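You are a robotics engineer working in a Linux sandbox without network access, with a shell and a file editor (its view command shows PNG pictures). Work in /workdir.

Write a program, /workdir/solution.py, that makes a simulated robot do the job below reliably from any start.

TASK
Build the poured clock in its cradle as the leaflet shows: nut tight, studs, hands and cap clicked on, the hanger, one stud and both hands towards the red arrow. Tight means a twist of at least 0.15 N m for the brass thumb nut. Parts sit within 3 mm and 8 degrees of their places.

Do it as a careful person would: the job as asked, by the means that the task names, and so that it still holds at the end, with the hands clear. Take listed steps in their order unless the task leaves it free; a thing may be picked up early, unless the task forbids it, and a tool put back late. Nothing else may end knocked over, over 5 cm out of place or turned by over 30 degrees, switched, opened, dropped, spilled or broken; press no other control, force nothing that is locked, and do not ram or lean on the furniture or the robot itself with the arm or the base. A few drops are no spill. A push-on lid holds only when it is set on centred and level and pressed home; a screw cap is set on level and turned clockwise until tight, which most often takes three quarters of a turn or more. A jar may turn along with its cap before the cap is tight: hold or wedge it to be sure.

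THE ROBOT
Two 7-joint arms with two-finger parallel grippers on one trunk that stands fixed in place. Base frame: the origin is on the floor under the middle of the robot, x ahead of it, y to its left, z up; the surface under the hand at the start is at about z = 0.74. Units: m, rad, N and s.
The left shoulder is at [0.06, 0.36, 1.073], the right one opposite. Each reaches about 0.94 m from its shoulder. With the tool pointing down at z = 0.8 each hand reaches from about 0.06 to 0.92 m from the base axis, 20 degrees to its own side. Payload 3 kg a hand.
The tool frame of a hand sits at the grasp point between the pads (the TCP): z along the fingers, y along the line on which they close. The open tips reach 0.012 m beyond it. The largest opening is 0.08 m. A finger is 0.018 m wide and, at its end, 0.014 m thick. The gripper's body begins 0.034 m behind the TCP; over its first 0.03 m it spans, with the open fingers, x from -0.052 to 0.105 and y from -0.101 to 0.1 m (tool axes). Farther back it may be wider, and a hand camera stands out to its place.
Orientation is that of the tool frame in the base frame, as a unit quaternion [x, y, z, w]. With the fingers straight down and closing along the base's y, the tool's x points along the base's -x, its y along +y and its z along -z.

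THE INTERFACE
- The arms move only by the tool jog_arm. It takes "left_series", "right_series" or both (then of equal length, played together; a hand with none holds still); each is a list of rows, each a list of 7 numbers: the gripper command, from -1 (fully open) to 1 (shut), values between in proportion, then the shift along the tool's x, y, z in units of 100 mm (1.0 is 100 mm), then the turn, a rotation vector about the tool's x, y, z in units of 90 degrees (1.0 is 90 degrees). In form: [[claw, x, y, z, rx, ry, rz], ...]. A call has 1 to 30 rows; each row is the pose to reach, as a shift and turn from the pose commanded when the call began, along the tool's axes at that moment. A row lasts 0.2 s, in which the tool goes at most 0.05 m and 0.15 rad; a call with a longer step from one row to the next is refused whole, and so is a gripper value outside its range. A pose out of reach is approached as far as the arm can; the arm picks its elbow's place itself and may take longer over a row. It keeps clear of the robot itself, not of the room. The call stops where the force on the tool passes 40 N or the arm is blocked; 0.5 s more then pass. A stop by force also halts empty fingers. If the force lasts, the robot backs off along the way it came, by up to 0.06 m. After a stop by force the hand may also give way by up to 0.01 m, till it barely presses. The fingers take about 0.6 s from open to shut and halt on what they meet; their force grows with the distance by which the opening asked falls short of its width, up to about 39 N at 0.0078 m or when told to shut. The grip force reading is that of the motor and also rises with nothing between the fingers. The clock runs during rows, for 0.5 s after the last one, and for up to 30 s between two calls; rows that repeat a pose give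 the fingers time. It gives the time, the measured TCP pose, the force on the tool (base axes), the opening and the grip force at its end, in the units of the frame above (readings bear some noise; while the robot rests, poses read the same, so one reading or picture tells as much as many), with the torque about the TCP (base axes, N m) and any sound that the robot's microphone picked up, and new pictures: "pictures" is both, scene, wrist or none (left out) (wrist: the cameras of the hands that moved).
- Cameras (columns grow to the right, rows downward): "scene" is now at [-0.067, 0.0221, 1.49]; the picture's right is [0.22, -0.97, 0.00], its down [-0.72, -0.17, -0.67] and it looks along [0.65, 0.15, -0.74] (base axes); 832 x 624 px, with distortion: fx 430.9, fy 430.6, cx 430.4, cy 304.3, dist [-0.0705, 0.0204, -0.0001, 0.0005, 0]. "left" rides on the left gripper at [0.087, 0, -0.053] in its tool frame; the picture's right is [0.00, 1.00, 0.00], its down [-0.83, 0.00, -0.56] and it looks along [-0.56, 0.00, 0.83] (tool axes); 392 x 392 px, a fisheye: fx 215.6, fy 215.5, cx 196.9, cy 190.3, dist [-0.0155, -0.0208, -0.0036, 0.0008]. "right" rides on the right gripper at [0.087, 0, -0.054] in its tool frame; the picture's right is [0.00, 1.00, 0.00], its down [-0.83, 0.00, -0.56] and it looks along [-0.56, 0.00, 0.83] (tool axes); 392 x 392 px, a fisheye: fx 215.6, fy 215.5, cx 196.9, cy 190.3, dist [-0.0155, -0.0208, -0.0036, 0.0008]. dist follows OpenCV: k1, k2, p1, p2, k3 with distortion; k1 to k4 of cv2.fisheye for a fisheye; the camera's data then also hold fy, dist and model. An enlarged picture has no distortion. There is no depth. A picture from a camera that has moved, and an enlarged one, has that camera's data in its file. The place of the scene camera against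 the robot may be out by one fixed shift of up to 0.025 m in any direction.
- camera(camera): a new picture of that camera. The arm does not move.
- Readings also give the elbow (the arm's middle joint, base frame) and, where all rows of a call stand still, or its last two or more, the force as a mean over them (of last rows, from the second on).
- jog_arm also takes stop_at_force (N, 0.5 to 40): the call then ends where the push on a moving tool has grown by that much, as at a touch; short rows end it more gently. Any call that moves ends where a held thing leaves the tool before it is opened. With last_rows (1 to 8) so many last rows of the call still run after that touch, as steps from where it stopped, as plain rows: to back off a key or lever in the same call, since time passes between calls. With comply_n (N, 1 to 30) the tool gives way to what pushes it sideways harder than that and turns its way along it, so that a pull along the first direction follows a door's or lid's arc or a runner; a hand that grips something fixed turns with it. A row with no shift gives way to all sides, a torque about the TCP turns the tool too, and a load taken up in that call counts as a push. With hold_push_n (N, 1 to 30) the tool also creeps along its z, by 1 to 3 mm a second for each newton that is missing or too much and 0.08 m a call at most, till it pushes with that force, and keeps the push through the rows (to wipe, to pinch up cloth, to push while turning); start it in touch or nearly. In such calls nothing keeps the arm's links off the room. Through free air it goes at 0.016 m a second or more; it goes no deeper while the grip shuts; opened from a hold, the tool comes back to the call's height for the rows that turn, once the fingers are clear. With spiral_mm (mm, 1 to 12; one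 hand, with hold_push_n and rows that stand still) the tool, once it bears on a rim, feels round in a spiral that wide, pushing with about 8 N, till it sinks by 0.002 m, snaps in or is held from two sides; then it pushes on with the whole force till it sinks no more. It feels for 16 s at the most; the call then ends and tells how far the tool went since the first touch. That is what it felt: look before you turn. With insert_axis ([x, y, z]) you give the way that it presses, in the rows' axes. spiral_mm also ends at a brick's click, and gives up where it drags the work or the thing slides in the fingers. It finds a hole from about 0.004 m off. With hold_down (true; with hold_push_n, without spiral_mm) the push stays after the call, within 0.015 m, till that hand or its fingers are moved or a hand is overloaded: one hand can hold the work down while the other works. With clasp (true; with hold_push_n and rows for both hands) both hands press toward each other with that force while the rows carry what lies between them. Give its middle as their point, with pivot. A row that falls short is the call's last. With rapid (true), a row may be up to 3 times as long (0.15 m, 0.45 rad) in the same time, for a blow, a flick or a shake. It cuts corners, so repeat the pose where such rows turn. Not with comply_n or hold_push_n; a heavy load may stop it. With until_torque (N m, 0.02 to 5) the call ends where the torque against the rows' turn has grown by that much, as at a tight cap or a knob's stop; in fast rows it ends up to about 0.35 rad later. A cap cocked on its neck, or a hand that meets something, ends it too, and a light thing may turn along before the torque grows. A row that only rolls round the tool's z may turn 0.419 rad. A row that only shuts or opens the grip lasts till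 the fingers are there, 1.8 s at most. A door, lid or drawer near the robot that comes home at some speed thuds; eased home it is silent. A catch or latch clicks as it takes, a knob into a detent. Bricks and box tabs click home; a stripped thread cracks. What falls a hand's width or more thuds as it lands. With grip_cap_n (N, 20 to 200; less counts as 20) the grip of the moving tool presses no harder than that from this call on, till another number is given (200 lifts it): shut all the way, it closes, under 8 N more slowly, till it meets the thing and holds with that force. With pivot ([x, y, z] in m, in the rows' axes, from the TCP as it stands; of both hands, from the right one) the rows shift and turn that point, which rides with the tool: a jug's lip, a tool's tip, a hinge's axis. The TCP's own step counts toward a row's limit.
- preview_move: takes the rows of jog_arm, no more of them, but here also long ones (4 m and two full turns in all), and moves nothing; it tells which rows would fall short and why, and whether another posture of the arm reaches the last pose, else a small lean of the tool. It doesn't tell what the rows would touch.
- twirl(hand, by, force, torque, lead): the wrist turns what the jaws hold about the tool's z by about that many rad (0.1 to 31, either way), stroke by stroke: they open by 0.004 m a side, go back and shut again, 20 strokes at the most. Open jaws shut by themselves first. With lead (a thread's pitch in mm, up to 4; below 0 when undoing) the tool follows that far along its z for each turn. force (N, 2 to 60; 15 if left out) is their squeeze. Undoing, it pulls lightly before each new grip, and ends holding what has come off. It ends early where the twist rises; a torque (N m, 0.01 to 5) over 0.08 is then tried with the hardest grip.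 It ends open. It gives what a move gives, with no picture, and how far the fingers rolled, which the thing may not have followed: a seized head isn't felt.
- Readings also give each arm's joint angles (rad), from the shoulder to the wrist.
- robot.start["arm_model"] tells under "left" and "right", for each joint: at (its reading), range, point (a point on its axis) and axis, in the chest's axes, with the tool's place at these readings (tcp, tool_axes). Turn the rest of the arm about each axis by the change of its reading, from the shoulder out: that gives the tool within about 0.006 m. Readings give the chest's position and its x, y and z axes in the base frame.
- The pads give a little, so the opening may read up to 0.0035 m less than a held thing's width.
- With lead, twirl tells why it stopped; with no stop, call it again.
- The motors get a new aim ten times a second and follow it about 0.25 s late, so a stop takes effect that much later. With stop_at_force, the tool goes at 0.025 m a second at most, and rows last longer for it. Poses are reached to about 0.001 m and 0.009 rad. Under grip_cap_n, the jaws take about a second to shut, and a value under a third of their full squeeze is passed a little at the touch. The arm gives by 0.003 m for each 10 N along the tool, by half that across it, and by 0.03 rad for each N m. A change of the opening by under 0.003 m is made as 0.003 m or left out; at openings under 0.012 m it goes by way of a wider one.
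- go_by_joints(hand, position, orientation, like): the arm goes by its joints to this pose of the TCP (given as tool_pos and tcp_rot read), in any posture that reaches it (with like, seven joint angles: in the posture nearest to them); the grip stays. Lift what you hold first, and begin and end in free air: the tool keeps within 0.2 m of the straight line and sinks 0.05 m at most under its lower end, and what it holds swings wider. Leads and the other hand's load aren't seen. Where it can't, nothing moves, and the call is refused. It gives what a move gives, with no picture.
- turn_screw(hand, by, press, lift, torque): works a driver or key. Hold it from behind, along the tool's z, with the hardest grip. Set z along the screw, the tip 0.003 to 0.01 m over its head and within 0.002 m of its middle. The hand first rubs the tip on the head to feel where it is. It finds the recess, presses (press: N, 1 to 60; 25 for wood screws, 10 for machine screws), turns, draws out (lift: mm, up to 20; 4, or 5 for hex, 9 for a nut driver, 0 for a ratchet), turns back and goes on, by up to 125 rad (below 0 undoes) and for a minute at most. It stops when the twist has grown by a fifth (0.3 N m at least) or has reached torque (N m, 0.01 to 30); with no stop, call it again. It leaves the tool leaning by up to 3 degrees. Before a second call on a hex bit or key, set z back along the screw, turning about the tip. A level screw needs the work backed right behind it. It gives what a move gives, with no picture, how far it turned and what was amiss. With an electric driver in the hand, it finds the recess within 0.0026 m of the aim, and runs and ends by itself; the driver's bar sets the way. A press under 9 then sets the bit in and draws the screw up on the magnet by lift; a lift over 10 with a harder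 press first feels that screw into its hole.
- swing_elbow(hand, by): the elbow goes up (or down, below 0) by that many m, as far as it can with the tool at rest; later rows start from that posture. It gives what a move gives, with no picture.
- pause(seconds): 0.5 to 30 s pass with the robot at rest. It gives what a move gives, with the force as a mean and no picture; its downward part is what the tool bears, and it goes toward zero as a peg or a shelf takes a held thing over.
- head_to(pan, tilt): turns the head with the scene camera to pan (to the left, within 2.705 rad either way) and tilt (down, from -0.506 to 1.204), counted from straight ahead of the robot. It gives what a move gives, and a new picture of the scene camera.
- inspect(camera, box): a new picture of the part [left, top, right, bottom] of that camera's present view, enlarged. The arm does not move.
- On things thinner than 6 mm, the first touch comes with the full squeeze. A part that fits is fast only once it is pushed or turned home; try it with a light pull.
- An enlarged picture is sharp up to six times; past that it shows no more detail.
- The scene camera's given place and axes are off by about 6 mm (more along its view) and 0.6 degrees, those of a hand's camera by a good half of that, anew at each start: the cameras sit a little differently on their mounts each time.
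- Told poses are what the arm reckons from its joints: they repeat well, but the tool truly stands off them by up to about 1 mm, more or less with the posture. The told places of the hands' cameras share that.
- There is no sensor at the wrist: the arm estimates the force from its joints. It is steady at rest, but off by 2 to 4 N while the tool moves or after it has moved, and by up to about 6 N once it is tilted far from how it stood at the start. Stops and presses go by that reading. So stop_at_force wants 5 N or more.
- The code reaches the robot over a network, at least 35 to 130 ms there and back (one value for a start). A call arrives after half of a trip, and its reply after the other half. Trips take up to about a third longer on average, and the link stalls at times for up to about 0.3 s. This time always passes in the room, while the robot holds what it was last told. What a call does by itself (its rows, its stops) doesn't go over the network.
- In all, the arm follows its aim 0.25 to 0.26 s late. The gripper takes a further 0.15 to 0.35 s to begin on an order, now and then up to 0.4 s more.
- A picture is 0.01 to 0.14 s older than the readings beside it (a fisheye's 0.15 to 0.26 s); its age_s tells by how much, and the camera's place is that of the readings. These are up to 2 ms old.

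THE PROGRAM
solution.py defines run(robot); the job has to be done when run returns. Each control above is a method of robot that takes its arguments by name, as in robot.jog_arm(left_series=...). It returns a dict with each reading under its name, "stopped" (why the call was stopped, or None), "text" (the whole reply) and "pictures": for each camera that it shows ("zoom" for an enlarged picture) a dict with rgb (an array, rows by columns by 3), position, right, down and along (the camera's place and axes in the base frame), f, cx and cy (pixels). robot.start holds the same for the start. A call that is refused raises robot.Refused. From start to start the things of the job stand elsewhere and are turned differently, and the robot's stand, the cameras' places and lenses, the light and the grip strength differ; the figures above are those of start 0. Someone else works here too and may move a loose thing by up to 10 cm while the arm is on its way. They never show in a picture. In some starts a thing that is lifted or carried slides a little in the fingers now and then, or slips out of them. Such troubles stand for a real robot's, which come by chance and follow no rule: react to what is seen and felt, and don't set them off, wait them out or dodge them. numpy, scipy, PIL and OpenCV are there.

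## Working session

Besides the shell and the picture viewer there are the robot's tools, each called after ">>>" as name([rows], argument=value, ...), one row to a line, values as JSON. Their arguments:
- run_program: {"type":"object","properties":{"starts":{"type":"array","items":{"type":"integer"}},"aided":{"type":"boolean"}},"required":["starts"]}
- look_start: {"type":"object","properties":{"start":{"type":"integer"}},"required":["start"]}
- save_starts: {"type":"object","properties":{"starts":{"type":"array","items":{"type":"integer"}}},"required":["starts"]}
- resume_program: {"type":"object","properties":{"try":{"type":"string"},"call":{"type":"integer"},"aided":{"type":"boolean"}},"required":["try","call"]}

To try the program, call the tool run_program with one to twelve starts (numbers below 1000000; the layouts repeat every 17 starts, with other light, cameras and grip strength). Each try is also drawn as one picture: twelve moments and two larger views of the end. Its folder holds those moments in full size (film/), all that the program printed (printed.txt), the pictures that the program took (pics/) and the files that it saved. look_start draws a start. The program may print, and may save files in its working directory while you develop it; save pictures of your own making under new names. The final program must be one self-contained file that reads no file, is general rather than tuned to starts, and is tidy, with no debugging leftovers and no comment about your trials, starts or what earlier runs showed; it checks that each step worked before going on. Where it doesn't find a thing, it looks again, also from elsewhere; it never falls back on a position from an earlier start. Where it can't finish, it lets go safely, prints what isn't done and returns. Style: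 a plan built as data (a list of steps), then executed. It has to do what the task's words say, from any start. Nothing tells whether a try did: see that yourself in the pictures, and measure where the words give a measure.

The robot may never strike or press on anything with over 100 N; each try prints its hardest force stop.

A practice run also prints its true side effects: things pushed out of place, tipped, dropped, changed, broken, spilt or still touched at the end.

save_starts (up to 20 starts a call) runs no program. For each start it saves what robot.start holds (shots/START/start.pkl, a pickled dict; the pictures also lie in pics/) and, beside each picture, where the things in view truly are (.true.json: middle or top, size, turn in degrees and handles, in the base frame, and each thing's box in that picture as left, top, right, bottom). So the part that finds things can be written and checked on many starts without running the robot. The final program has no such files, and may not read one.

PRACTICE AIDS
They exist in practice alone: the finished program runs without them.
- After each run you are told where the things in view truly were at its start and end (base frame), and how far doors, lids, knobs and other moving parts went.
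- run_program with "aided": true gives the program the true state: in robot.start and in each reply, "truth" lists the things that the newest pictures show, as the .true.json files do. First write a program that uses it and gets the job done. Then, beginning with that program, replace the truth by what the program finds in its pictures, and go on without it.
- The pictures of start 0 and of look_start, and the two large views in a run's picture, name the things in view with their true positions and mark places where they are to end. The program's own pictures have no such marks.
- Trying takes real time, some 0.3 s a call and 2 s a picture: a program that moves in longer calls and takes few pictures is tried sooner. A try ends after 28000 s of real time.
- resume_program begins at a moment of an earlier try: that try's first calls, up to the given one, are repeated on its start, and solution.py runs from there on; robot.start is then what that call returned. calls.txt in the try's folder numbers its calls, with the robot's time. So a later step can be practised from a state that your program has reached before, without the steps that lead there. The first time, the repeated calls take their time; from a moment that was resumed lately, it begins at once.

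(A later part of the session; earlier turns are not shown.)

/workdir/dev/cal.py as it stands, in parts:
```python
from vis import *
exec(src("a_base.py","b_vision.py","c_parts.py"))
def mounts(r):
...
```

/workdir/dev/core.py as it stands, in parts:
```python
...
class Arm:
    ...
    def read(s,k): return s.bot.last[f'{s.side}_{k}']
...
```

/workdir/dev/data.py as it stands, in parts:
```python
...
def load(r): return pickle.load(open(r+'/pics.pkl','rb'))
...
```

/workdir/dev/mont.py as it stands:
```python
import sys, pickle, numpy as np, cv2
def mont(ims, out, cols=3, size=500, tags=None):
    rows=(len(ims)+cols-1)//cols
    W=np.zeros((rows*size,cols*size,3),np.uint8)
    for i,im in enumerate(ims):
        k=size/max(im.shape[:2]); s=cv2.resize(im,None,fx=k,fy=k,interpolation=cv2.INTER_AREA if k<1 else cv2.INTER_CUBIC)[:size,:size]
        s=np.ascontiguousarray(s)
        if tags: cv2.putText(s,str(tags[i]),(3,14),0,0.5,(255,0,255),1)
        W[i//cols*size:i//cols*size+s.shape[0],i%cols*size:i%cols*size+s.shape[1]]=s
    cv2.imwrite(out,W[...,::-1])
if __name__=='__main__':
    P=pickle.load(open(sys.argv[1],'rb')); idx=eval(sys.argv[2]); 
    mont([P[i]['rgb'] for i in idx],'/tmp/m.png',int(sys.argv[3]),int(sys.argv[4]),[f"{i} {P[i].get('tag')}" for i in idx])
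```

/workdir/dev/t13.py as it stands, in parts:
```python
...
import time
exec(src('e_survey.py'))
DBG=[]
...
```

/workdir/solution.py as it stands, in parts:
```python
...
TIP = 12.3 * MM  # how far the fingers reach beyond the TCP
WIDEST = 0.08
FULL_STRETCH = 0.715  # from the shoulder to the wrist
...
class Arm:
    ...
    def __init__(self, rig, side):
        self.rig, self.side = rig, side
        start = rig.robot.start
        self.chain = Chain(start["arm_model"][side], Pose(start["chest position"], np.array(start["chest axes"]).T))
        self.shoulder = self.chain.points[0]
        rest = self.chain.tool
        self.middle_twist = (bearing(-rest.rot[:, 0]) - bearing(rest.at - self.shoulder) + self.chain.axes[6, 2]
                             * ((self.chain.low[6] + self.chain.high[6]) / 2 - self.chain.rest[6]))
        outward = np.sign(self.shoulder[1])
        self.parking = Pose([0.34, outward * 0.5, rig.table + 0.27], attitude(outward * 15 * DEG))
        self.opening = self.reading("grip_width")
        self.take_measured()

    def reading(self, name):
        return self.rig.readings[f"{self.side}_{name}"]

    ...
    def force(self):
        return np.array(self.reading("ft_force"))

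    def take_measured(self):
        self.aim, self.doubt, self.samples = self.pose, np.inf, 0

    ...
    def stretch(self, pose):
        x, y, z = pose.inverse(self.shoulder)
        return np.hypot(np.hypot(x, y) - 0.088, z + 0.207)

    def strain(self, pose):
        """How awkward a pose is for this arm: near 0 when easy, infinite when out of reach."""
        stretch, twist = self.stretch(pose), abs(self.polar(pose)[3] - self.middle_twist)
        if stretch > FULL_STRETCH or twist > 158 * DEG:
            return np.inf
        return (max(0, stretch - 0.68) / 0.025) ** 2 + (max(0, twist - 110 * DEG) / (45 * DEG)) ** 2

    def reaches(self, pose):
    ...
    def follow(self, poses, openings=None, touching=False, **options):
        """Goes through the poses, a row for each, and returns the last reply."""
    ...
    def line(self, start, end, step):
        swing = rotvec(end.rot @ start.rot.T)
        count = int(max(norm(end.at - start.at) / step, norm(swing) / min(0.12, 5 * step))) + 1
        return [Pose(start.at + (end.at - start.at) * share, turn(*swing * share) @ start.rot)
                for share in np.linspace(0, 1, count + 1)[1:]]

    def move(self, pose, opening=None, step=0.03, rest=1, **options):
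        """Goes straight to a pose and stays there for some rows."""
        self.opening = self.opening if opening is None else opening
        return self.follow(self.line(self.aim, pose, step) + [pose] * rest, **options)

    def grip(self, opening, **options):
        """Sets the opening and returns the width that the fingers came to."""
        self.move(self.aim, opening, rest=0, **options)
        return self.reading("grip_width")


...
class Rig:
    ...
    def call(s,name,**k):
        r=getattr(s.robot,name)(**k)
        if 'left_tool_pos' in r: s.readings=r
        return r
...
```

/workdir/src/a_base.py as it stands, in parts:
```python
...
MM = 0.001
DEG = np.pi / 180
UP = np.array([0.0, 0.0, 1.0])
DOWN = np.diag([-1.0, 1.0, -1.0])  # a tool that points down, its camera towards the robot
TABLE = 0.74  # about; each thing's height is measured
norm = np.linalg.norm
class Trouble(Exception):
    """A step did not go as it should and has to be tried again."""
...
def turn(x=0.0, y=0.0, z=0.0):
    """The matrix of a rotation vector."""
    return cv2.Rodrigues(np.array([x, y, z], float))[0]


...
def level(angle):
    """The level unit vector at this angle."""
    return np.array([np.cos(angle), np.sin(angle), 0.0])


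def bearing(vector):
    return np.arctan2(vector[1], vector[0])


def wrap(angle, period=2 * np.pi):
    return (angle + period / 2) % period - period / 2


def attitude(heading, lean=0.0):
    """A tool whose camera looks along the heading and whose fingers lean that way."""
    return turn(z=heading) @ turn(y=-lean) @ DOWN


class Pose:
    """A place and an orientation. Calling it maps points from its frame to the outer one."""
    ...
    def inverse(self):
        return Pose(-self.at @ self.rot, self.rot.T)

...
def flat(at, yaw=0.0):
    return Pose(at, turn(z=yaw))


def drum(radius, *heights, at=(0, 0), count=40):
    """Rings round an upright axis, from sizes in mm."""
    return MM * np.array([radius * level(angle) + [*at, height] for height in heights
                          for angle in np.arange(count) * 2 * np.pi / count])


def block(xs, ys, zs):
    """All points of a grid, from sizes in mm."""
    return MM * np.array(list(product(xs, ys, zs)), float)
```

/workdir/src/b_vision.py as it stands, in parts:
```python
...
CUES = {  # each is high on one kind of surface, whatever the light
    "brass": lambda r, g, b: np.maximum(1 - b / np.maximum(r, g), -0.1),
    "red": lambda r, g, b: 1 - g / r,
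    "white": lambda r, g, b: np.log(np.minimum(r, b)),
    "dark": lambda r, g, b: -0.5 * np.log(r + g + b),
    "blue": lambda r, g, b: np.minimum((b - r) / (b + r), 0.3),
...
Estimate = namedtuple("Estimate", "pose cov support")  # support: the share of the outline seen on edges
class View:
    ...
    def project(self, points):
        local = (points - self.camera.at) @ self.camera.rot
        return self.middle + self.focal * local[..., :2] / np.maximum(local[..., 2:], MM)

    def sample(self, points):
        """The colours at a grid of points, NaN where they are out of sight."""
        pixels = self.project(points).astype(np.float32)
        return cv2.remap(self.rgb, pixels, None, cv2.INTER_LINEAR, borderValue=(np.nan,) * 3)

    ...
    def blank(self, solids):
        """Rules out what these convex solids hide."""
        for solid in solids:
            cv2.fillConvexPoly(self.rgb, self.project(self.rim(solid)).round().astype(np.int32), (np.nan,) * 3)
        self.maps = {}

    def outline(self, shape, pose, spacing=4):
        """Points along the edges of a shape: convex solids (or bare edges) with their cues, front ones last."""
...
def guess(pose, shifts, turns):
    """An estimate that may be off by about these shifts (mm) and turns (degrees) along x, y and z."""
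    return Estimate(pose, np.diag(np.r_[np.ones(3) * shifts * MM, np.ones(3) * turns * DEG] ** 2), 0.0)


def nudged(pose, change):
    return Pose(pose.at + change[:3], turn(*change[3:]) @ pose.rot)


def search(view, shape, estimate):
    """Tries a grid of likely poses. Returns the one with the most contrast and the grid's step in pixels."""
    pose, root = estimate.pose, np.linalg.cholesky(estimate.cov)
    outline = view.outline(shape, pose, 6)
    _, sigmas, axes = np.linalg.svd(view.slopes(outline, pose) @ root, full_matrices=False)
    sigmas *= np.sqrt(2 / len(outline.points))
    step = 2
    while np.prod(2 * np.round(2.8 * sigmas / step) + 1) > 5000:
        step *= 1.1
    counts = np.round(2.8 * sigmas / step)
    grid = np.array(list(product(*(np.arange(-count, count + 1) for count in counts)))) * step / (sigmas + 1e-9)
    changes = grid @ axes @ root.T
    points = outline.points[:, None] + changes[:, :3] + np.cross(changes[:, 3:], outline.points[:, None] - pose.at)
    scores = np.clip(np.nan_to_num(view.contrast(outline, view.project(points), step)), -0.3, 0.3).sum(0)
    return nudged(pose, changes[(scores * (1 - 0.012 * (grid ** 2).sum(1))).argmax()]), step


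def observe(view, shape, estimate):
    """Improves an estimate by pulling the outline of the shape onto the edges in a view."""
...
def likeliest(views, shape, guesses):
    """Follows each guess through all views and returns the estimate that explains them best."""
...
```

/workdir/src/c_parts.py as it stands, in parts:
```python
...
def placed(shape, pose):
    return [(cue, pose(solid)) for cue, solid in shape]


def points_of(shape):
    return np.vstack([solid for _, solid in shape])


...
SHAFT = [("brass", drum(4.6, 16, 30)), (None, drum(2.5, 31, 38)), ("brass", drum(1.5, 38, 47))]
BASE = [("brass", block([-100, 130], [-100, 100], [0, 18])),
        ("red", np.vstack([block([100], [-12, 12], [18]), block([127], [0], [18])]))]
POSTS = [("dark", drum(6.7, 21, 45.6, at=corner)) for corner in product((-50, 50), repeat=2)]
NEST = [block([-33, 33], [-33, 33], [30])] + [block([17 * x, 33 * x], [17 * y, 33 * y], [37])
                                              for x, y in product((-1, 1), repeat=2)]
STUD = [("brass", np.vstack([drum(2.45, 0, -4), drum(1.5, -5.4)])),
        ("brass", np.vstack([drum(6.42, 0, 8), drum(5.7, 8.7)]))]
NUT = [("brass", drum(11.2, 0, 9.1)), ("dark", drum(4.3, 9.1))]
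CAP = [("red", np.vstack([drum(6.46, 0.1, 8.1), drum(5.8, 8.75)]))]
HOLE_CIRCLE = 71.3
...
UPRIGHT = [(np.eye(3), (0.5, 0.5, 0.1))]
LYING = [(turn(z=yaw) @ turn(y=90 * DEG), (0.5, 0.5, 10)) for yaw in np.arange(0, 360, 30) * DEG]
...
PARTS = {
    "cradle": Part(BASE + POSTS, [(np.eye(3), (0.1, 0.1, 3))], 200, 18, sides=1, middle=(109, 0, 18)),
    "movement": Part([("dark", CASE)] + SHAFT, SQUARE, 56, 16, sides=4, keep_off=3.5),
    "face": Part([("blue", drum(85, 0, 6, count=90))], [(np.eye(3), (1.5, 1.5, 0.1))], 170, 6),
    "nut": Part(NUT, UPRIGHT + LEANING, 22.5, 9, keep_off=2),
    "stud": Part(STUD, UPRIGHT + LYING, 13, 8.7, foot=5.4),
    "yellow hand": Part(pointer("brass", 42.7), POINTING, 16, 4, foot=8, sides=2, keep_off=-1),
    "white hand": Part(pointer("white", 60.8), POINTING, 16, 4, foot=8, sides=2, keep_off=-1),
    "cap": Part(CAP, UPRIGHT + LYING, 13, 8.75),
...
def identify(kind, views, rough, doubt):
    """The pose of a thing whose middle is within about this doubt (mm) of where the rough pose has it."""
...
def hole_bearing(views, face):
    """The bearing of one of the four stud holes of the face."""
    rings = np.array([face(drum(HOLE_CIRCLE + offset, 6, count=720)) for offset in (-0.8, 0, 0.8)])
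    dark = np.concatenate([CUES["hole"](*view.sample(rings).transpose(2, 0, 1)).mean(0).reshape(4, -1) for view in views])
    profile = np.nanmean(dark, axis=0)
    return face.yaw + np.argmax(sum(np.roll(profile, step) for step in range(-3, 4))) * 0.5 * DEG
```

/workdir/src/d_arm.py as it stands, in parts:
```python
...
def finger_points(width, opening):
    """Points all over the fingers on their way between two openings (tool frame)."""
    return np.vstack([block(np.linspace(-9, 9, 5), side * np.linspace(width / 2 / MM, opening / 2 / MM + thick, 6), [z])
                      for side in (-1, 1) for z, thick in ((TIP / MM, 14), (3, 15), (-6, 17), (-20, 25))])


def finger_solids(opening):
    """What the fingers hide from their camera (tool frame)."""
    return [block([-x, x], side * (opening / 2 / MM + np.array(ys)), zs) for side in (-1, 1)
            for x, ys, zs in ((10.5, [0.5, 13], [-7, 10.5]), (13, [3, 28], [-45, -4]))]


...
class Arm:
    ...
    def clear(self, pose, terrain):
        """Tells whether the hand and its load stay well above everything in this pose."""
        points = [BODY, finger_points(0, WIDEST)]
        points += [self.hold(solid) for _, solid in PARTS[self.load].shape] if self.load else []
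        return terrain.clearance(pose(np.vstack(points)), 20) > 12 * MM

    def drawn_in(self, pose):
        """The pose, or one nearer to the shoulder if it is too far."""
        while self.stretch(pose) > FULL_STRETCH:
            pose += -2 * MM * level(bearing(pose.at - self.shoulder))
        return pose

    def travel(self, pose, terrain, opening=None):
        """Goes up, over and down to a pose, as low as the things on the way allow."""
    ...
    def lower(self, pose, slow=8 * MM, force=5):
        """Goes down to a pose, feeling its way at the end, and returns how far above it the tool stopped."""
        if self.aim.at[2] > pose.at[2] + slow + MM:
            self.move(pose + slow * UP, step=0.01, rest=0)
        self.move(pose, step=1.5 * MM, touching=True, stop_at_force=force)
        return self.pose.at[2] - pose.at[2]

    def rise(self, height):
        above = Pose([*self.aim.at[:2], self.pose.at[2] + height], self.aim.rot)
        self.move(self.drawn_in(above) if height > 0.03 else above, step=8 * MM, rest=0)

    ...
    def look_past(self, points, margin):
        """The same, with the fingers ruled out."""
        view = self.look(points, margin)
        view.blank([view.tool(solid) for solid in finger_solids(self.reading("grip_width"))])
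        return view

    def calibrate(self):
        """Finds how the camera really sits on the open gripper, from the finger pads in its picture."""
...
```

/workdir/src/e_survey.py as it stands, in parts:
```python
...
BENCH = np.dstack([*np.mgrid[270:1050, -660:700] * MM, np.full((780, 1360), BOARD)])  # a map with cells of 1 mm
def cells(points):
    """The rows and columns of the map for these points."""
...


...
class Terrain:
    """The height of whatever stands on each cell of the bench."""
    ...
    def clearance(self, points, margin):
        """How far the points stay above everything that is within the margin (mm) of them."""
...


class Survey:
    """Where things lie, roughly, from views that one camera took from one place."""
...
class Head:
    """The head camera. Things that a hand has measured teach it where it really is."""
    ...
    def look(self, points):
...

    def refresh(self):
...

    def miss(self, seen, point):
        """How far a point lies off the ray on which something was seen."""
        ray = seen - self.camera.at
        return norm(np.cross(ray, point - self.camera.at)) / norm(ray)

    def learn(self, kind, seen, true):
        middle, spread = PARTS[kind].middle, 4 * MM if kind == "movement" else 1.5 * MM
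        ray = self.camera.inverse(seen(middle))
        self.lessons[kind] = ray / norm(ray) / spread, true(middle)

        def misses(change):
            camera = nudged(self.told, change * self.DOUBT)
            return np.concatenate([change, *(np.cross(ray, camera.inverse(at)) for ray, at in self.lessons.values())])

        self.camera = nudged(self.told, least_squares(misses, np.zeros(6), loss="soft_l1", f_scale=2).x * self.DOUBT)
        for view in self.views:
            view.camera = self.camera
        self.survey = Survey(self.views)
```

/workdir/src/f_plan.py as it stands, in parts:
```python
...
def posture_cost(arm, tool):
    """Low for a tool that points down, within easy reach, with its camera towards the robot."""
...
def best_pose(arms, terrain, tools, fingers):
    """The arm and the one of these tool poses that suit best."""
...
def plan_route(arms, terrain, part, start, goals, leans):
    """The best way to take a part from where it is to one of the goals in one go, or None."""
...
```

View /tmp/m.png

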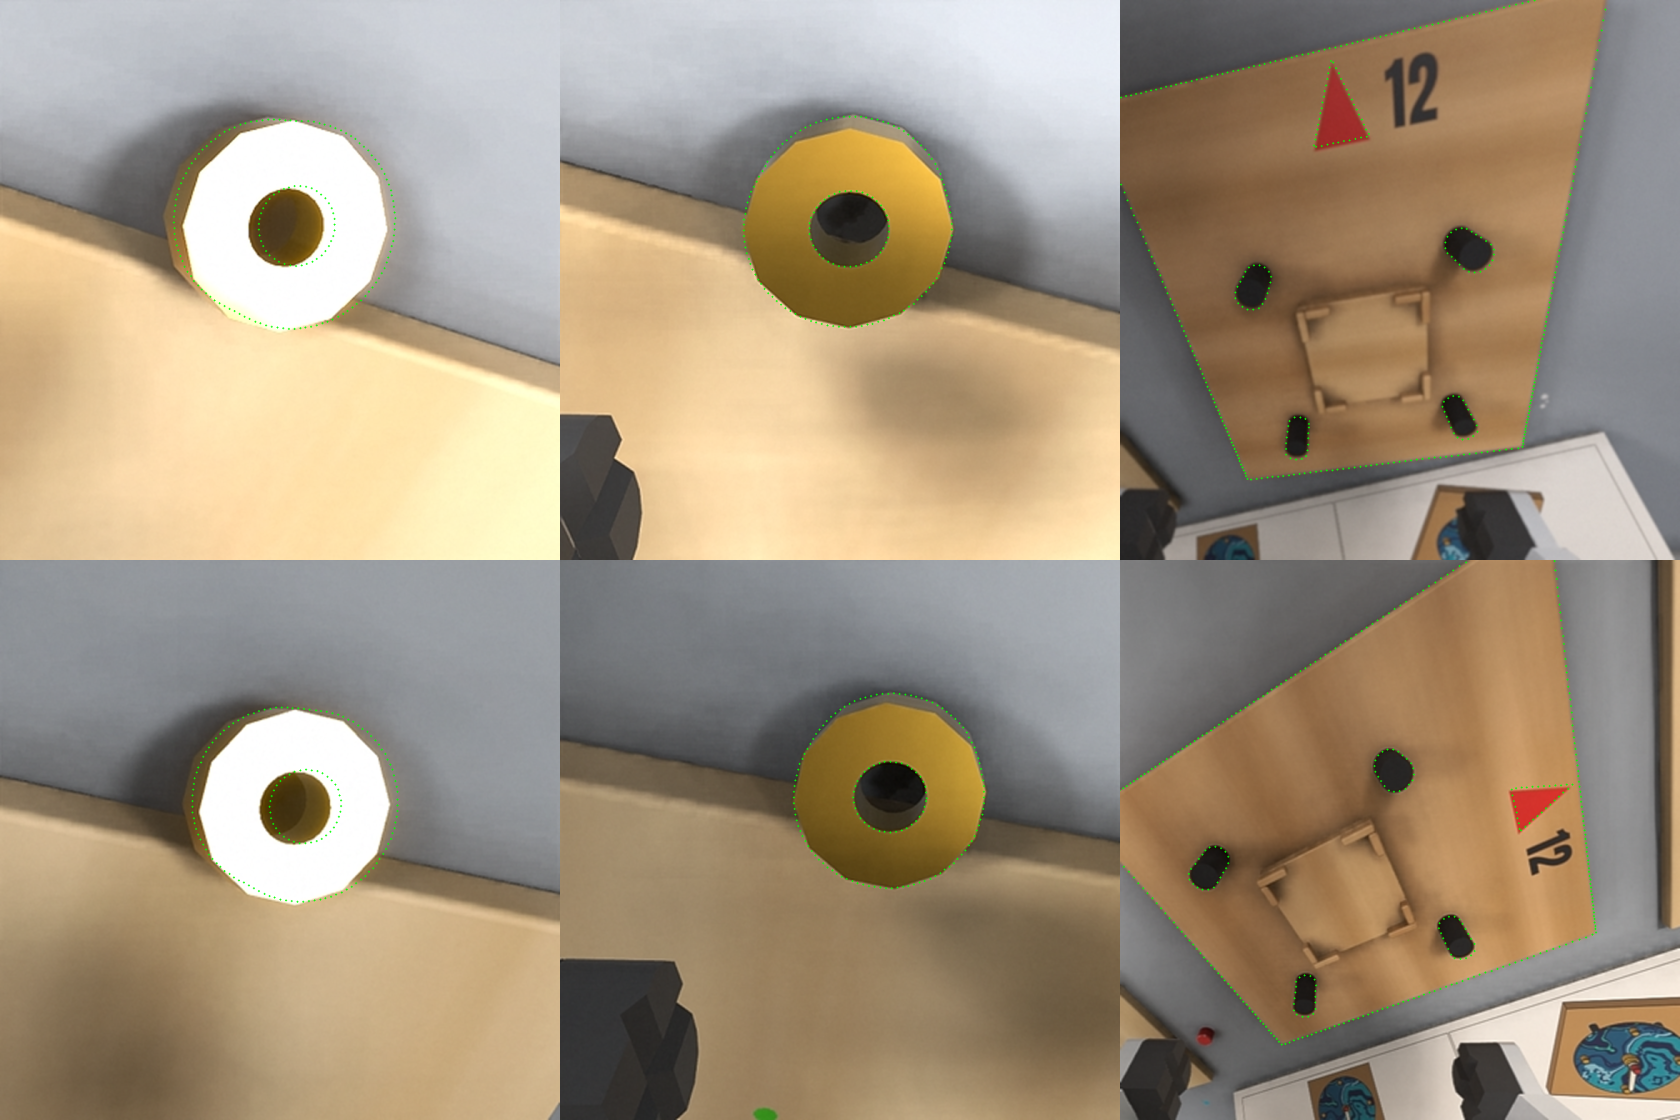

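```bash
cd /workdir/src; python3 - <<'EOF'
s=open('b_vision.py').read()
s=s.replace('''    "red": lambda''','''    "shiny brass": lambda r, g, b: np.maximum(CUES["brass"](r, g, b), (b - 195) / 80),  # it may mirror a lamp
    "red": lambda''')
open('b_vision.py','w').write(s)
s=open('c_parts.py').read()
s=s.replace('BASE = [("brass", block([-100, 130], [-100, 100], [0, 18])),','BASE = [("brass", block([-101.2, 131.2], [-101.2, 101.2], [0, 18])),')
s=s.replace('block([100], [-12, 12], [18]), block([127], [0], [18])','block([99.5], [-12.5, 12.5], [18]), block([128], [0], [18])')
s=s.replace('STUD = [("brass",','STUD = [("shiny brass",').replace('''        ("brass", np.vstack([drum(6.42''','''        ("shiny brass", np.vstack([drum(6.42''').replace('NUT = [("brass",','NUT = [("shiny brass",')
open('c_parts.py','w').write(s)
EOF
cat > g_job.py <<'EOF'


# ---------------------------------------------------------------- the job

# A part's place in the clock: its final pose; how much higher it rests until it is fastened; how far it goes
# from first meeting the shaft or hole to that rest; how much higher it stops if it misses; what to aim by.
Seat = namedtuple("Seat", "kind pose proud lead miss landmark")
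Step = namedtuple("Step", "text action seat")

STAND_TOP, POST_TOP, FACE_TOP, PIN_TIP = 39 * MM, 46 * MM, 52 * MM, 77 * MM
ALL_LEANS = np.arange(-180, 180, 5) * DEG
NEAR_MISSES = [(0, 0), (1, 0), (-1, 0), (0, 1), (0, -1), (1.8, 0.6), (-1.8, -0.6), (1, -1.3), (-1, 1.3)]
ATTEMPTS = 6


def rim_grasp(arm, contact, heading, slope, opening):
    """A tool whose fingers point along the heading and down the slope, the lower pad's rear edge at the contact."""
    side = np.sign(arm.shoulder[1])
    rot = turn(z=heading + side * 90 * DEG) @ turn(x=side * (slope - 90 * DEG)) @ DOWN
    return Pose(contact + rot @ [0, -side * opening / 2, 6 * MM], rot)


def lever_path(arm, underside, heading):
    """Tool poses and openings that slide under the rim of the face, lever it up, and then lift it pinched."""
    ahead, pivot = level(heading), underside + 55 * MM * level(heading)

    def at(lift, slope, opening):
        return rim_grasp(arm, pivot + 0.13 * (np.sin(lift) * UP - np.cos(lift) * ahead), heading, slope, opening)

    under = [(at(0, 39 * DEG, WIDEST) + (-3 * MM * UP - back * ahead), WIDEST) for back in np.linspace(0.04, 0, 11)]
    lever = [(at(8 * DEG * share, (39 + 2 * share) * DEG, opening), opening)
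             for share, opening in np.linspace((0, WIDEST), (1, 0.021), 13)]
    pinched = [(at(lift, slope, (6 * MM + 18 * MM * np.sin(slope - lift)) / np.cos(slope - lift)), 0.0)
               for lift, slope in np.linspace((8, 41), (23, 23), 13)[1:] * DEG]
    return under, lever, pinched


def laying_path(arm, start, underside, heading):
    """Tool poses and openings that let the face down from the pinch onto its support, and draw back."""
    ahead = level(heading)
    first = start([0, np.sign(arm.shoulder[1]) * 3 * MM, -6 * MM])
    last = np.r_[first[:2], underside - 4 * MM] - 4 * MM * ahead
    path = []
    for share in np.linspace(0, 1, 21)[1:]:
        opening, slope = min(WIDEST, 0.008 + 0.094 * share), (18 + 20 * max(0, share - 0.4) / 0.6) * DEG
        tool = rim_grasp(arm, first + (last - first) * share, heading, slope, opening)
        lowest = underside - 34 * MM + 0.1 * np.cos(slope) - 0.043 * np.sin(slope)
        path.append((tool + max(0, lowest - tool.at[2]) * UP, opening))
    return path + [(path[-1][0] + -back * ahead, WIDEST) for back in np.linspace(0, 0.04, 9)[1:]]


class Job:
    """What is known of the bench and the clock, and the skills that the steps are made of."""

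    def __init__(self, robot):
        self.rig = Rig(robot)
        self.arms = self.rig.arms
        self.head = self.clock = self.stand = None
        self.terrain = Terrain(np.full(BENCH.shape[:2], TABLE + PIN_TIP))
        self.skew, self.attempt = 0.0, 0  # the skew is the turn of the face against the arrow
        self.fitted, self.begun = [], None

    # ------------------------------------------------------------ knowing where things are

    def get_ready(self, _):
        for arm in self.arms:
            arm.travel(arm.parking, self.terrain, WIDEST)
            arm.calibrate()
        self.head = Head(self.rig)
        self.survey_bench()

    def park(self, keep=None):
        for arm in self.arms:
            if arm is not keep and norm(arm.aim.at - arm.parking.at) > 0.02:
                arm.travel(arm.parking, self.terrain)

    def has(self, kind):
        return any(seat.kind == kind for seat in self.fitted)

    def target(self, seat):
        return self.clock @ flat((0, 0, 0), self.skew if seat.kind == "stud" else 0) @ seat.pose

    def survey_bench(self):
        """Looks over the bench with the arms out of the way, and measures the cradle anew if it has moved."""
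        for _ in range(4):
            self.park()
            self.head.refresh()
            self.map_bench()
            kind = "face" if self.has("face") else "cradle"
            seen = self.head.survey.things[kind][:1]
            if self.clock and seen and self.is_where_it_was(kind, seen[0]):
                return
            self.measure_clock(kind, seen)
        raise Trouble("the cradle does not stay in one place")

    def is_where_it_was(self, kind, seen):
        middle, known = PARTS[kind].middle, self.clock + (POST_TOP * UP if kind == "face" else 0)
        turned = kind == "cradle" and abs(wrap(seen.yaw - known.yaw)) > 5 * DEG
        return self.head.miss(seen(middle), known(middle)) < 5 * MM and not turned

    def measure_clock(self, kind, seen):
        rough = (seen or self.search_bench(kind))[0]
        if kind == "cradle":
            self.clock = None
            found = self.measure(kind, rough, 20)
        else:
            shape, rough = BASE + placed(PARTS["face"].shape, Pose(POST_TOP * UP)), flat([*rough.at[:2], TABLE])
            views = self.examine(rough(drum(150, 18)), 20)
            found = likeliest(views, shape, [guess(pose, (10, 10, 2), (0.1, 0.1, 5)) for pose in spun(rough)])
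            if found.support < 0.6:
                raise Trouble("the cradle is not to be made out")
        self.clock = flat(found.pose.at, found.pose.yaw)
        if seen:
            self.head.learn(kind, seen[0], self.clock + (POST_TOP * UP if kind == "face" else 0))

    def loose(self, survey, kind):
        """The things of a kind that a survey shows apart from the clock, the nearest first."""
        if self.has(kind) and kind != "stud":
            return []
        taken = [self.clock(PARTS["cradle"].middle)] if self.clock and kind == "cap" else []
        if kind in ("stud", "nut"):
            taken = [self.target(seat)([0, 0, 30 * MM if seat.kind == "movement" else 4 * MM]) for seat in self.fitted]
        things = [pose for pose in survey.things[kind]
                  if all(off_ray(survey.eye, pose(PARTS[kind].middle), point) > 16 * MM for point in taken)]
        return sorted(things, key=lambda pose: norm(pose.at[:2]))

    def map_bench(self, without=None):
        """Makes the terrain from the survey and the clock, leaving out the thing that is about to be taken."""
        survey, solids = self.head.survey, []
        for kind, part in PARTS.items():
            things = self.loose(survey, kind)
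            if kind == "cradle" and self.clock:
                things, solids = [self.clock], [self.clock(solid) for solid in NEST]
            if without and without[0] == kind:
                things = [pose for pose in things if off_ray(survey.eye, pose.at, without[1].at) > part.width / 2 + 8 * MM]
            things += [self.target(seat) for seat in self.fitted if seat.kind == kind]
            solids += [pose(solid) for pose in things for _, solid in part.shape]
        if self.stand:
            solids.append(self.stand(drum(52, 0)))
        self.terrain = Terrain(survey.ground, solids)

    def stations(self, arm, point, height):
        """Two poses from which the hand's camera has a point in view, from other sides at each attempt."""
        azimuth = bearing(point - arm.shoulder)
        heading = azimuth + (0, 50, -50)[self.attempt % 3] * DEG
        poses = []
        for offset in np.array([(0.06, -0.03, height + 0.03), (0, 0.03, height)]):
            for back in np.arange(0, 0.3, 0.01):
                place = flat(point, heading)(offset) + back * (0.15 * UP - level(azimuth))
                lean = np.clip(4 * (back - offset[0]), 0, 20 * DEG)
                pose = Pose(place, turn(*level(azimuth - 90 * DEG) * lean) @ attitude(heading))
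                if arm.stretch(pose) < FULL_STRETCH - 0.01 and arm.clear(pose, self.terrain):
                    break
            poses.append(pose)
        return poses

    def nearest_arm(self, point):
        return min(self.arms, key=lambda arm: norm(point - arm.shoulder))

    def examine(self, points, margin, arm=None):
        """Two views of these points by a hand's camera."""
        middle = (points.min(0) + points.max(0)) / 2
        arm = arm or self.nearest_arm(middle)
        self.park(keep=arm)
        views = []
        for pose in self.stations(arm, middle, 0.04 + 0.35 * np.ptp(points, axis=0).max()):
            arm.travel(pose, self.terrain, WIDEST)
            views.append(arm.look_past(points, margin))
        return views

    def measure(self, kind, rough, doubt, arm=None):
        views = self.examine(rough(points_of(PARTS[kind].shape)), 2.2 * doubt + 4, arm)
        found = identify(kind, views, rough, doubt)
        if found.support < 0.6:
            raise Trouble(f"the {kind} is not where it was seen")
        return found

    def search_bench(self, kind):
        """Looks for a kind of thing with the hands' cameras, from places all over the bench."""
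        for distance, side in product((0.55, 0.72), (-0.2, 0.2, -0.45, 0.45)):
            spot = np.array([distance, side, TABLE])
            arm = self.nearest_arm(spot)
            self.park(keep=arm)
            arm.travel(arm.drawn_in(Pose(spot + 0.2 * UP, attitude(bearing(spot - arm.shoulder)))), self.terrain, WIDEST)
            things = self.loose(Survey([arm.look_past(spot[None], 250)]), kind)
            if things:
                return things
        raise Trouble(f"no {kind} is to be found")

    def find(self, kind):
        """Measures a loose thing of this kind and takes it off the terrain."""
        self.survey_bench()
        seen = self.loose(self.head.survey, kind)
        rough = seen[self.attempt // 2 % len(seen)] if seen else self.search_bench(kind)[0]
        found = self.measure(kind, rough, 7 if self.attempt < 2 else 10)
        if seen:
            self.head.learn(kind, rough, found.pose)
        self.map_bench(without=(kind, found.pose))
        return found

    # ------------------------------------------------------------ taking and placing

    def free_spot(self):
        """A bare place on the table that both arms reach."""
        candidates = sorted(block(range(400, 520, 10), range(-200, 201, 20), [TABLE / MM]),
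                            key=lambda spot: norm(spot[:2] - [0.46, 0]))
        for margin, spot in product((100, 60, 35), candidates):
            if self.terrain.clearance(spot[None], margin) > -MM:
                return spot
        raise Trouble("there is no free place on the table")

    def stopovers(self, part):
        """Poses in which a part may be put down on the way: upright, or else on its side."""
        spot = self.free_spot()
        lowest = points_of(part.shape)[:, 2].min()
        upright = spun(Pose(spot - lowest * UP))
        tipped = Pose(spot + (part.width / 2 + 2 * MM) * UP)
        lying = [pose @ Pose(rot=turn(y=tip * DEG) @ turn(z=half)) @ Pose(-part.middle)
                 for pose in spun(tipped, 12) for tip in (90, 105) for half in (0, np.pi)]
        return [upright] + [lying] * (len(part.rests) == len(UPRIGHT + LYING))

    def bring(self, seat, found=None):
        """Brings a part to its seat, by way of the table if no single grasp will do, and keeps hold of it."""
        part = PARTS[seat.kind]
        for _ in range(4):
            found = found or self.find(seat.kind)
            start = self.grounded(part, found.pose)
            rest = self.target(seat) + seat.proud * UP
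            leans = [0.0] if seat.kind == "nut" else ALL_LEANS
            route = plan_route(self.arms, self.terrain, part, start, [rest] if part.sides else spun(rest), leans)
            if route:
                self.pick(seat.kind, found, start, route)
                return route.arm, self.insert(route.arm, seat, route.place @ route.hold)
            routes = (plan_route(self.arms, self.terrain, part, start, goals, ALL_LEANS) for goals in self.stopovers(part))
            route = next(filter(None, routes), None)
            if not route:
                raise Trouble(f"there is no way to take the {seat.kind}")
            self.pick(seat.kind, found, start, route)
            self.put_down(route.arm, route.place @ route.hold)
            found = None
        raise Trouble(f"the {seat.kind} does not come within reach of its place")

    def grounded(self, part, pose):
        """The pose with its height set right against the terrain, if it is only a little off."""
        gap = self.terrain.clearance(pose(points_of(part.shape)), 0)
        return pose + (-gap if abs(gap) < 2 * MM else 0) * UP

    def pick(self, kind, found, start, route):
        arm, part = route.arm, PARTS[kind]
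        self.park(keep=arm)
        arm.travel(route.pick + 0.025 * UP, self.terrain, min(WIDEST, part.width + 2 * GAP))
        again = observe(arm.look_past(found.pose(points_of(part.shape)), 8), part.shape, widened(found, 0.7))
        if again.support < 0.5:
            raise Trouble(f"the {kind} has moved")
        tool = route.pick + (again.pose.at - start.at)
        arm.grip(part.width + GAP)
        if arm.lower(tool) > 2 * MM:
            raise Trouble(f"something is in the way at the {kind}")
        place = arm.pose.inverse(tool(route.hold.at))
        arm.grip(0)
        arm.load, arm.hold = kind, Pose(place * [1, 0, 1], route.hold.rot)
        arm.rise(0.03)
        self.check_load(arm)

    def check_load(self, arm, view=None):
        """Makes sure that the part is still between the fingers, and sees in a view how it sits there."""
        part = PARTS[arm.load]
        if abs(arm.reading("grip_width") + MM - min(part.width, 6 * MM if arm.load == "face" else 1)) > 2.5 * MM:
            raise Trouble(f"the {arm.load} is not properly between the fingers")
        if not view:
            return
        view.camera, camera = arm.lens, view.camera
        for doubt in (1, 3):
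            turns = (0.3, 2.5 * doubt, 2 * doubt if part.sides == 2 else 0.3)
            seen = observe(view, part.shape, guess(arm.hold, (doubt, 0.3, doubt), turns))
            if seen.support > 0.55:
                view.camera, arm.hold = camera, seen.pose
                return
        raise Trouble(f"the {arm.load} has shifted in the fingers")

    def let_go(self, arm):
        arm.move(arm.aim, min(WIDEST, arm.reading("grip_width") + GAP), rest=3, touching=True)
        arm.load = None
        arm.rise(0.03)

    def put_down(self, arm, goal):
        arm.travel(goal @ arm.hold.inverse + 0.015 * UP, self.terrain)
        self.check_load(arm, arm.look(arm.pose(arm.hold(points_of(PARTS[arm.load].shape))), 8))
        arm.lower(goal @ arm.hold.inverse)
        self.let_go(arm)

    def insert(self, arm, seat, goal):
        """Puts the held part into its seat, where it is expected in the goal pose. Returns its true pose there."""
        part, frame = PARTS[seat.kind], self.target(seat)
        mark = guess(frame, (2.5, 2.5, 1), (0.1, 0.1, 1 if seat.kind == "movement" else 0.05))
        hover = goal @ arm.hold.inverse + (seat.lead + 6 * MM) * UP
        sideways = [Pose(goal.at) @ flat((0, 0, 12 * MM), yaw * DEG) @ Pose(-goal.at) @ hover
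                    for yaw in (70, -70, 45, -45, 25, -25)]
        sideways = [pose for pose in sideways if arm.strain(pose) < 3 and arm.clear(pose + 0.04 * UP, self.terrain)]
        for pose in sideways[:1] + [hover]:
            arm.travel(pose, self.terrain)
            held = placed(part.shape, arm.pose @ arm.hold)
            view = arm.look(points_of(held + placed(seat.landmark, mark.pose)), 8)
            self.check_load(arm, view)
            view.blank([view.tool(solid) for solid in finger_solids(arm.reading("grip_width"))]
                       + [solid for _, solid in placed(part.shape, view.tool @ arm.hold)])
            mark = observe(view, seat.landmark, mark)
            if mark.support < 0.4:
                raise Trouble(f"the place of the {seat.kind} is not where it was")
        goal = mark.pose @ frame.inverse @ goal
        tool = goal @ arm.hold.inverse
        self.begun = seat
        for ahead, aside in NEAR_MISSES:
            aimed = tool + flat((0, 0, 0), bearing(-view.camera.inverse.rot[2]))([ahead * MM, aside * MM, 0])
            arm.move(aimed + (seat.lead + 2 * MM) * UP, step=4 * MM)
            if arm.lower(aimed + -1.5 * MM * UP, slow=seat.lead + 3.5 * MM) - 1.5 * MM < seat.miss / 2:
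                return mark.pose
            arm.rise(4 * MM)
            self.check_load(arm)
        raise Trouble(f"the {seat.kind} does not go into its place")

    def seat_part(self, seat):
        """Sees to it that a part rests in its seat. Returns the arm that is there and the part's final pose."""
        found = None
        if self.begun is seat:
            self.survey_bench()
            try:
                found = self.measure(seat.kind, self.target(seat) + seat.proud * UP, 3)
            except Trouble:
                self.begun = None
            else:
                if self.is_seated(seat, found.pose, self.target(seat)):
                    return self.nearest_arm(found.pose.at), Pose([*found.pose.at[:2], self.target(seat).at[2]],
                                                                 self.target(seat).rot)
                self.map_bench(without=(seat.kind, found.pose))
        return self.bring(seat, found)

    def is_seated(self, seat, pose, target, proud=None):
        offset = target.inverse @ pose
        highest = (seat.proud if proud is None else proud) + 2 * MM
        return (norm(offset.at[:2]) < 2.5 * MM and -2.5 * MM < offset.at[2] < highest and offset.tilt < 7 * DEG
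                and (not PARTS[seat.kind].sides or abs(offset.yaw) < 5 * DEG))

    def glance(self, arm, seat, target):
        """Checks from where the hand is that a part is in its seat, and returns its pose."""
        part = PARTS[seat.kind]
        shape = [(None, solid) for _, solid in seat.landmark if solid[:, 2].max() > part.height + 2 * MM]
        turns = (0.5, 0.5, 4 if part.sides else 0.1)
        view = arm.look_past(target(points_of(part.shape)), 8)
        seen = observe(view, part.shape + shape, guess(target + seat.proud / 2 * UP, (1.5, 1.5, 1), turns))
        if seen.support < 0.45 or not self.is_seated(seat, seen.pose, target):
            raise Trouble(f"the {seat.kind} is not in its place")
        return seen.pose

    # ------------------------------------------------------------ the movement

    def fit_movement(self, seat):
        arm, _ = self.seat_part(seat)
        if arm.load:
            self.let_go(arm)
        found = self.measure(seat.kind, self.target(seat), 3, arm)
        if not self.is_seated(seat, found.pose, self.target(seat)) or found.pose.tilt > 2.5 * DEG:
            raise Trouble("the movement is not down in the nest with its hanger to the arrow")
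        self.clock = flat([*found.pose.at[:2], self.clock.at[2]], self.clock.yaw)

    # ------------------------------------------------------------ the face

    def best_heading(self, arm, middle, path_for, allowed=lambda heading: True):
        """The heading of the fingers for which a path round the face is clear and easiest."""
        side = np.sign(arm.shoulder[1])
        for change in sorted(range(-50, 51, 5), key=abs):
            heading = side * (change - 70) * DEG
            if allowed(heading):
                path = path_for(heading)[::3]
                room = min(self.terrain.clearance(tool(BODY), 5) for tool, _ in path)
                if room > -2 * MM and all(arm.reaches(tool) for tool, _ in path[::3]):
                    return heading
        raise Trouble("there is no way to handle the face")

    def lift_face(self, arm, face):
        heading = self.best_heading(arm, face.at, lambda heading: sum(lever_path(arm, face.at, heading), []))
        under, lever, pinched = lever_path(arm, face.at, heading)
        self.park(keep=arm)
        terrain = Terrain(self.terrain.heights, [face(points_of(PARTS["face"].shape))])
        arm.travel(under[0][0], terrain, WIDEST)
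        seen = observe(self.head.look(face(drum(110, 0))), PARTS["face"].shape, guess(face, (3, 3, 0.1), 0.1))
        if seen.support < 0.4 or norm(seen.pose.at - face.at) > 4 * MM:
            raise Trouble("the face has moved")
        arm.follow(*zip(*under), stop_at_force=8)
        arm.follow(*zip(*lever), touching=True)
        arm.grip(0, touching=True)
        arm.follow(*zip(*pinched), touching=True)
        across = np.sign(arm.shoulder[1]) * 90 * DEG
        arm.load, arm.hold = "face", Pose([0, 0, 69 * MM], turn(x=across)) @ Pose(-PARTS["face"].middle)
        arm.move(arm.aim + 0.05 * UP, step=0.01)
        self.check_load(arm)

    def lay_face(self, arm, underside, heading, lead):
        """Lets the pinched face down with its underside to this point. With a lead, it first threads the shaft."""
        rot = rim_grasp(arm, underside, heading, 18 * DEG, 0).rot

        def tool(height):
            return Pose(underside + height * UP - rot @ arm.hold(PARTS["face"].middle), rot)

        arm.travel(tool(lead + 12 * MM), self.terrain)
        for _ in range(2):
            self.check_load(arm)
            held = arm.pose @ arm.hold
            view = self.head.look(held(drum(110, 0)))
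            doubt = np.kron(np.eye(2), arm.pose.rot)
            first = guess(Pose(), (4, 0.3, 4), (2, 0.5, 2))
            seen = observe(view, PARTS["face"].shape, Estimate(held, doubt @ first.cov @ doubt.T, 0))
            if seen.support < 0.4:
                raise Trouble("the face has shifted in the fingers")
            arm.hold = arm.pose.inverse @ seen.pose
            arm.move(tool(lead + 12 * MM), step=0.01)
        for offset in NEAR_MISSES:
            goal = tool(25 * MM) + [*np.array(offset) * 2.5 * MM, 0]
            arm.move(goal + (lead - 17 * MM) * UP, step=0.01)
            if arm.lower(goal, slow=lead - 17 * MM) < 3 * MM:
                break
            arm.rise(5 * MM)
        else:
            raise Trouble("the face does not go over the shaft")
        arm.load = None
        arm.follow(*zip(*laying_path(arm, goal, underside[2], heading)), touching=True)
        arm.move(arm.aim + (0.08 * UP - 0.02 * level(heading)), step=0.02)

    def fit_face(self, seat):
        if self.begun is not seat:
            face = self.find("face").pose
            arm, self.stand = self.nearest_arm(face.at), flat(face.at)
            self.map_bench(without=("face", face))
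            underside = self.target(seat).at

            def path_for(heading):
                start = rim_grasp(arm, underside + 48 * MM * UP - 72 * MM * level(heading), heading, 18 * DEG, 6 * MM)
                return laying_path(arm, start, underside[2], heading)

            heading = self.best_heading(arm, underside, path_for,
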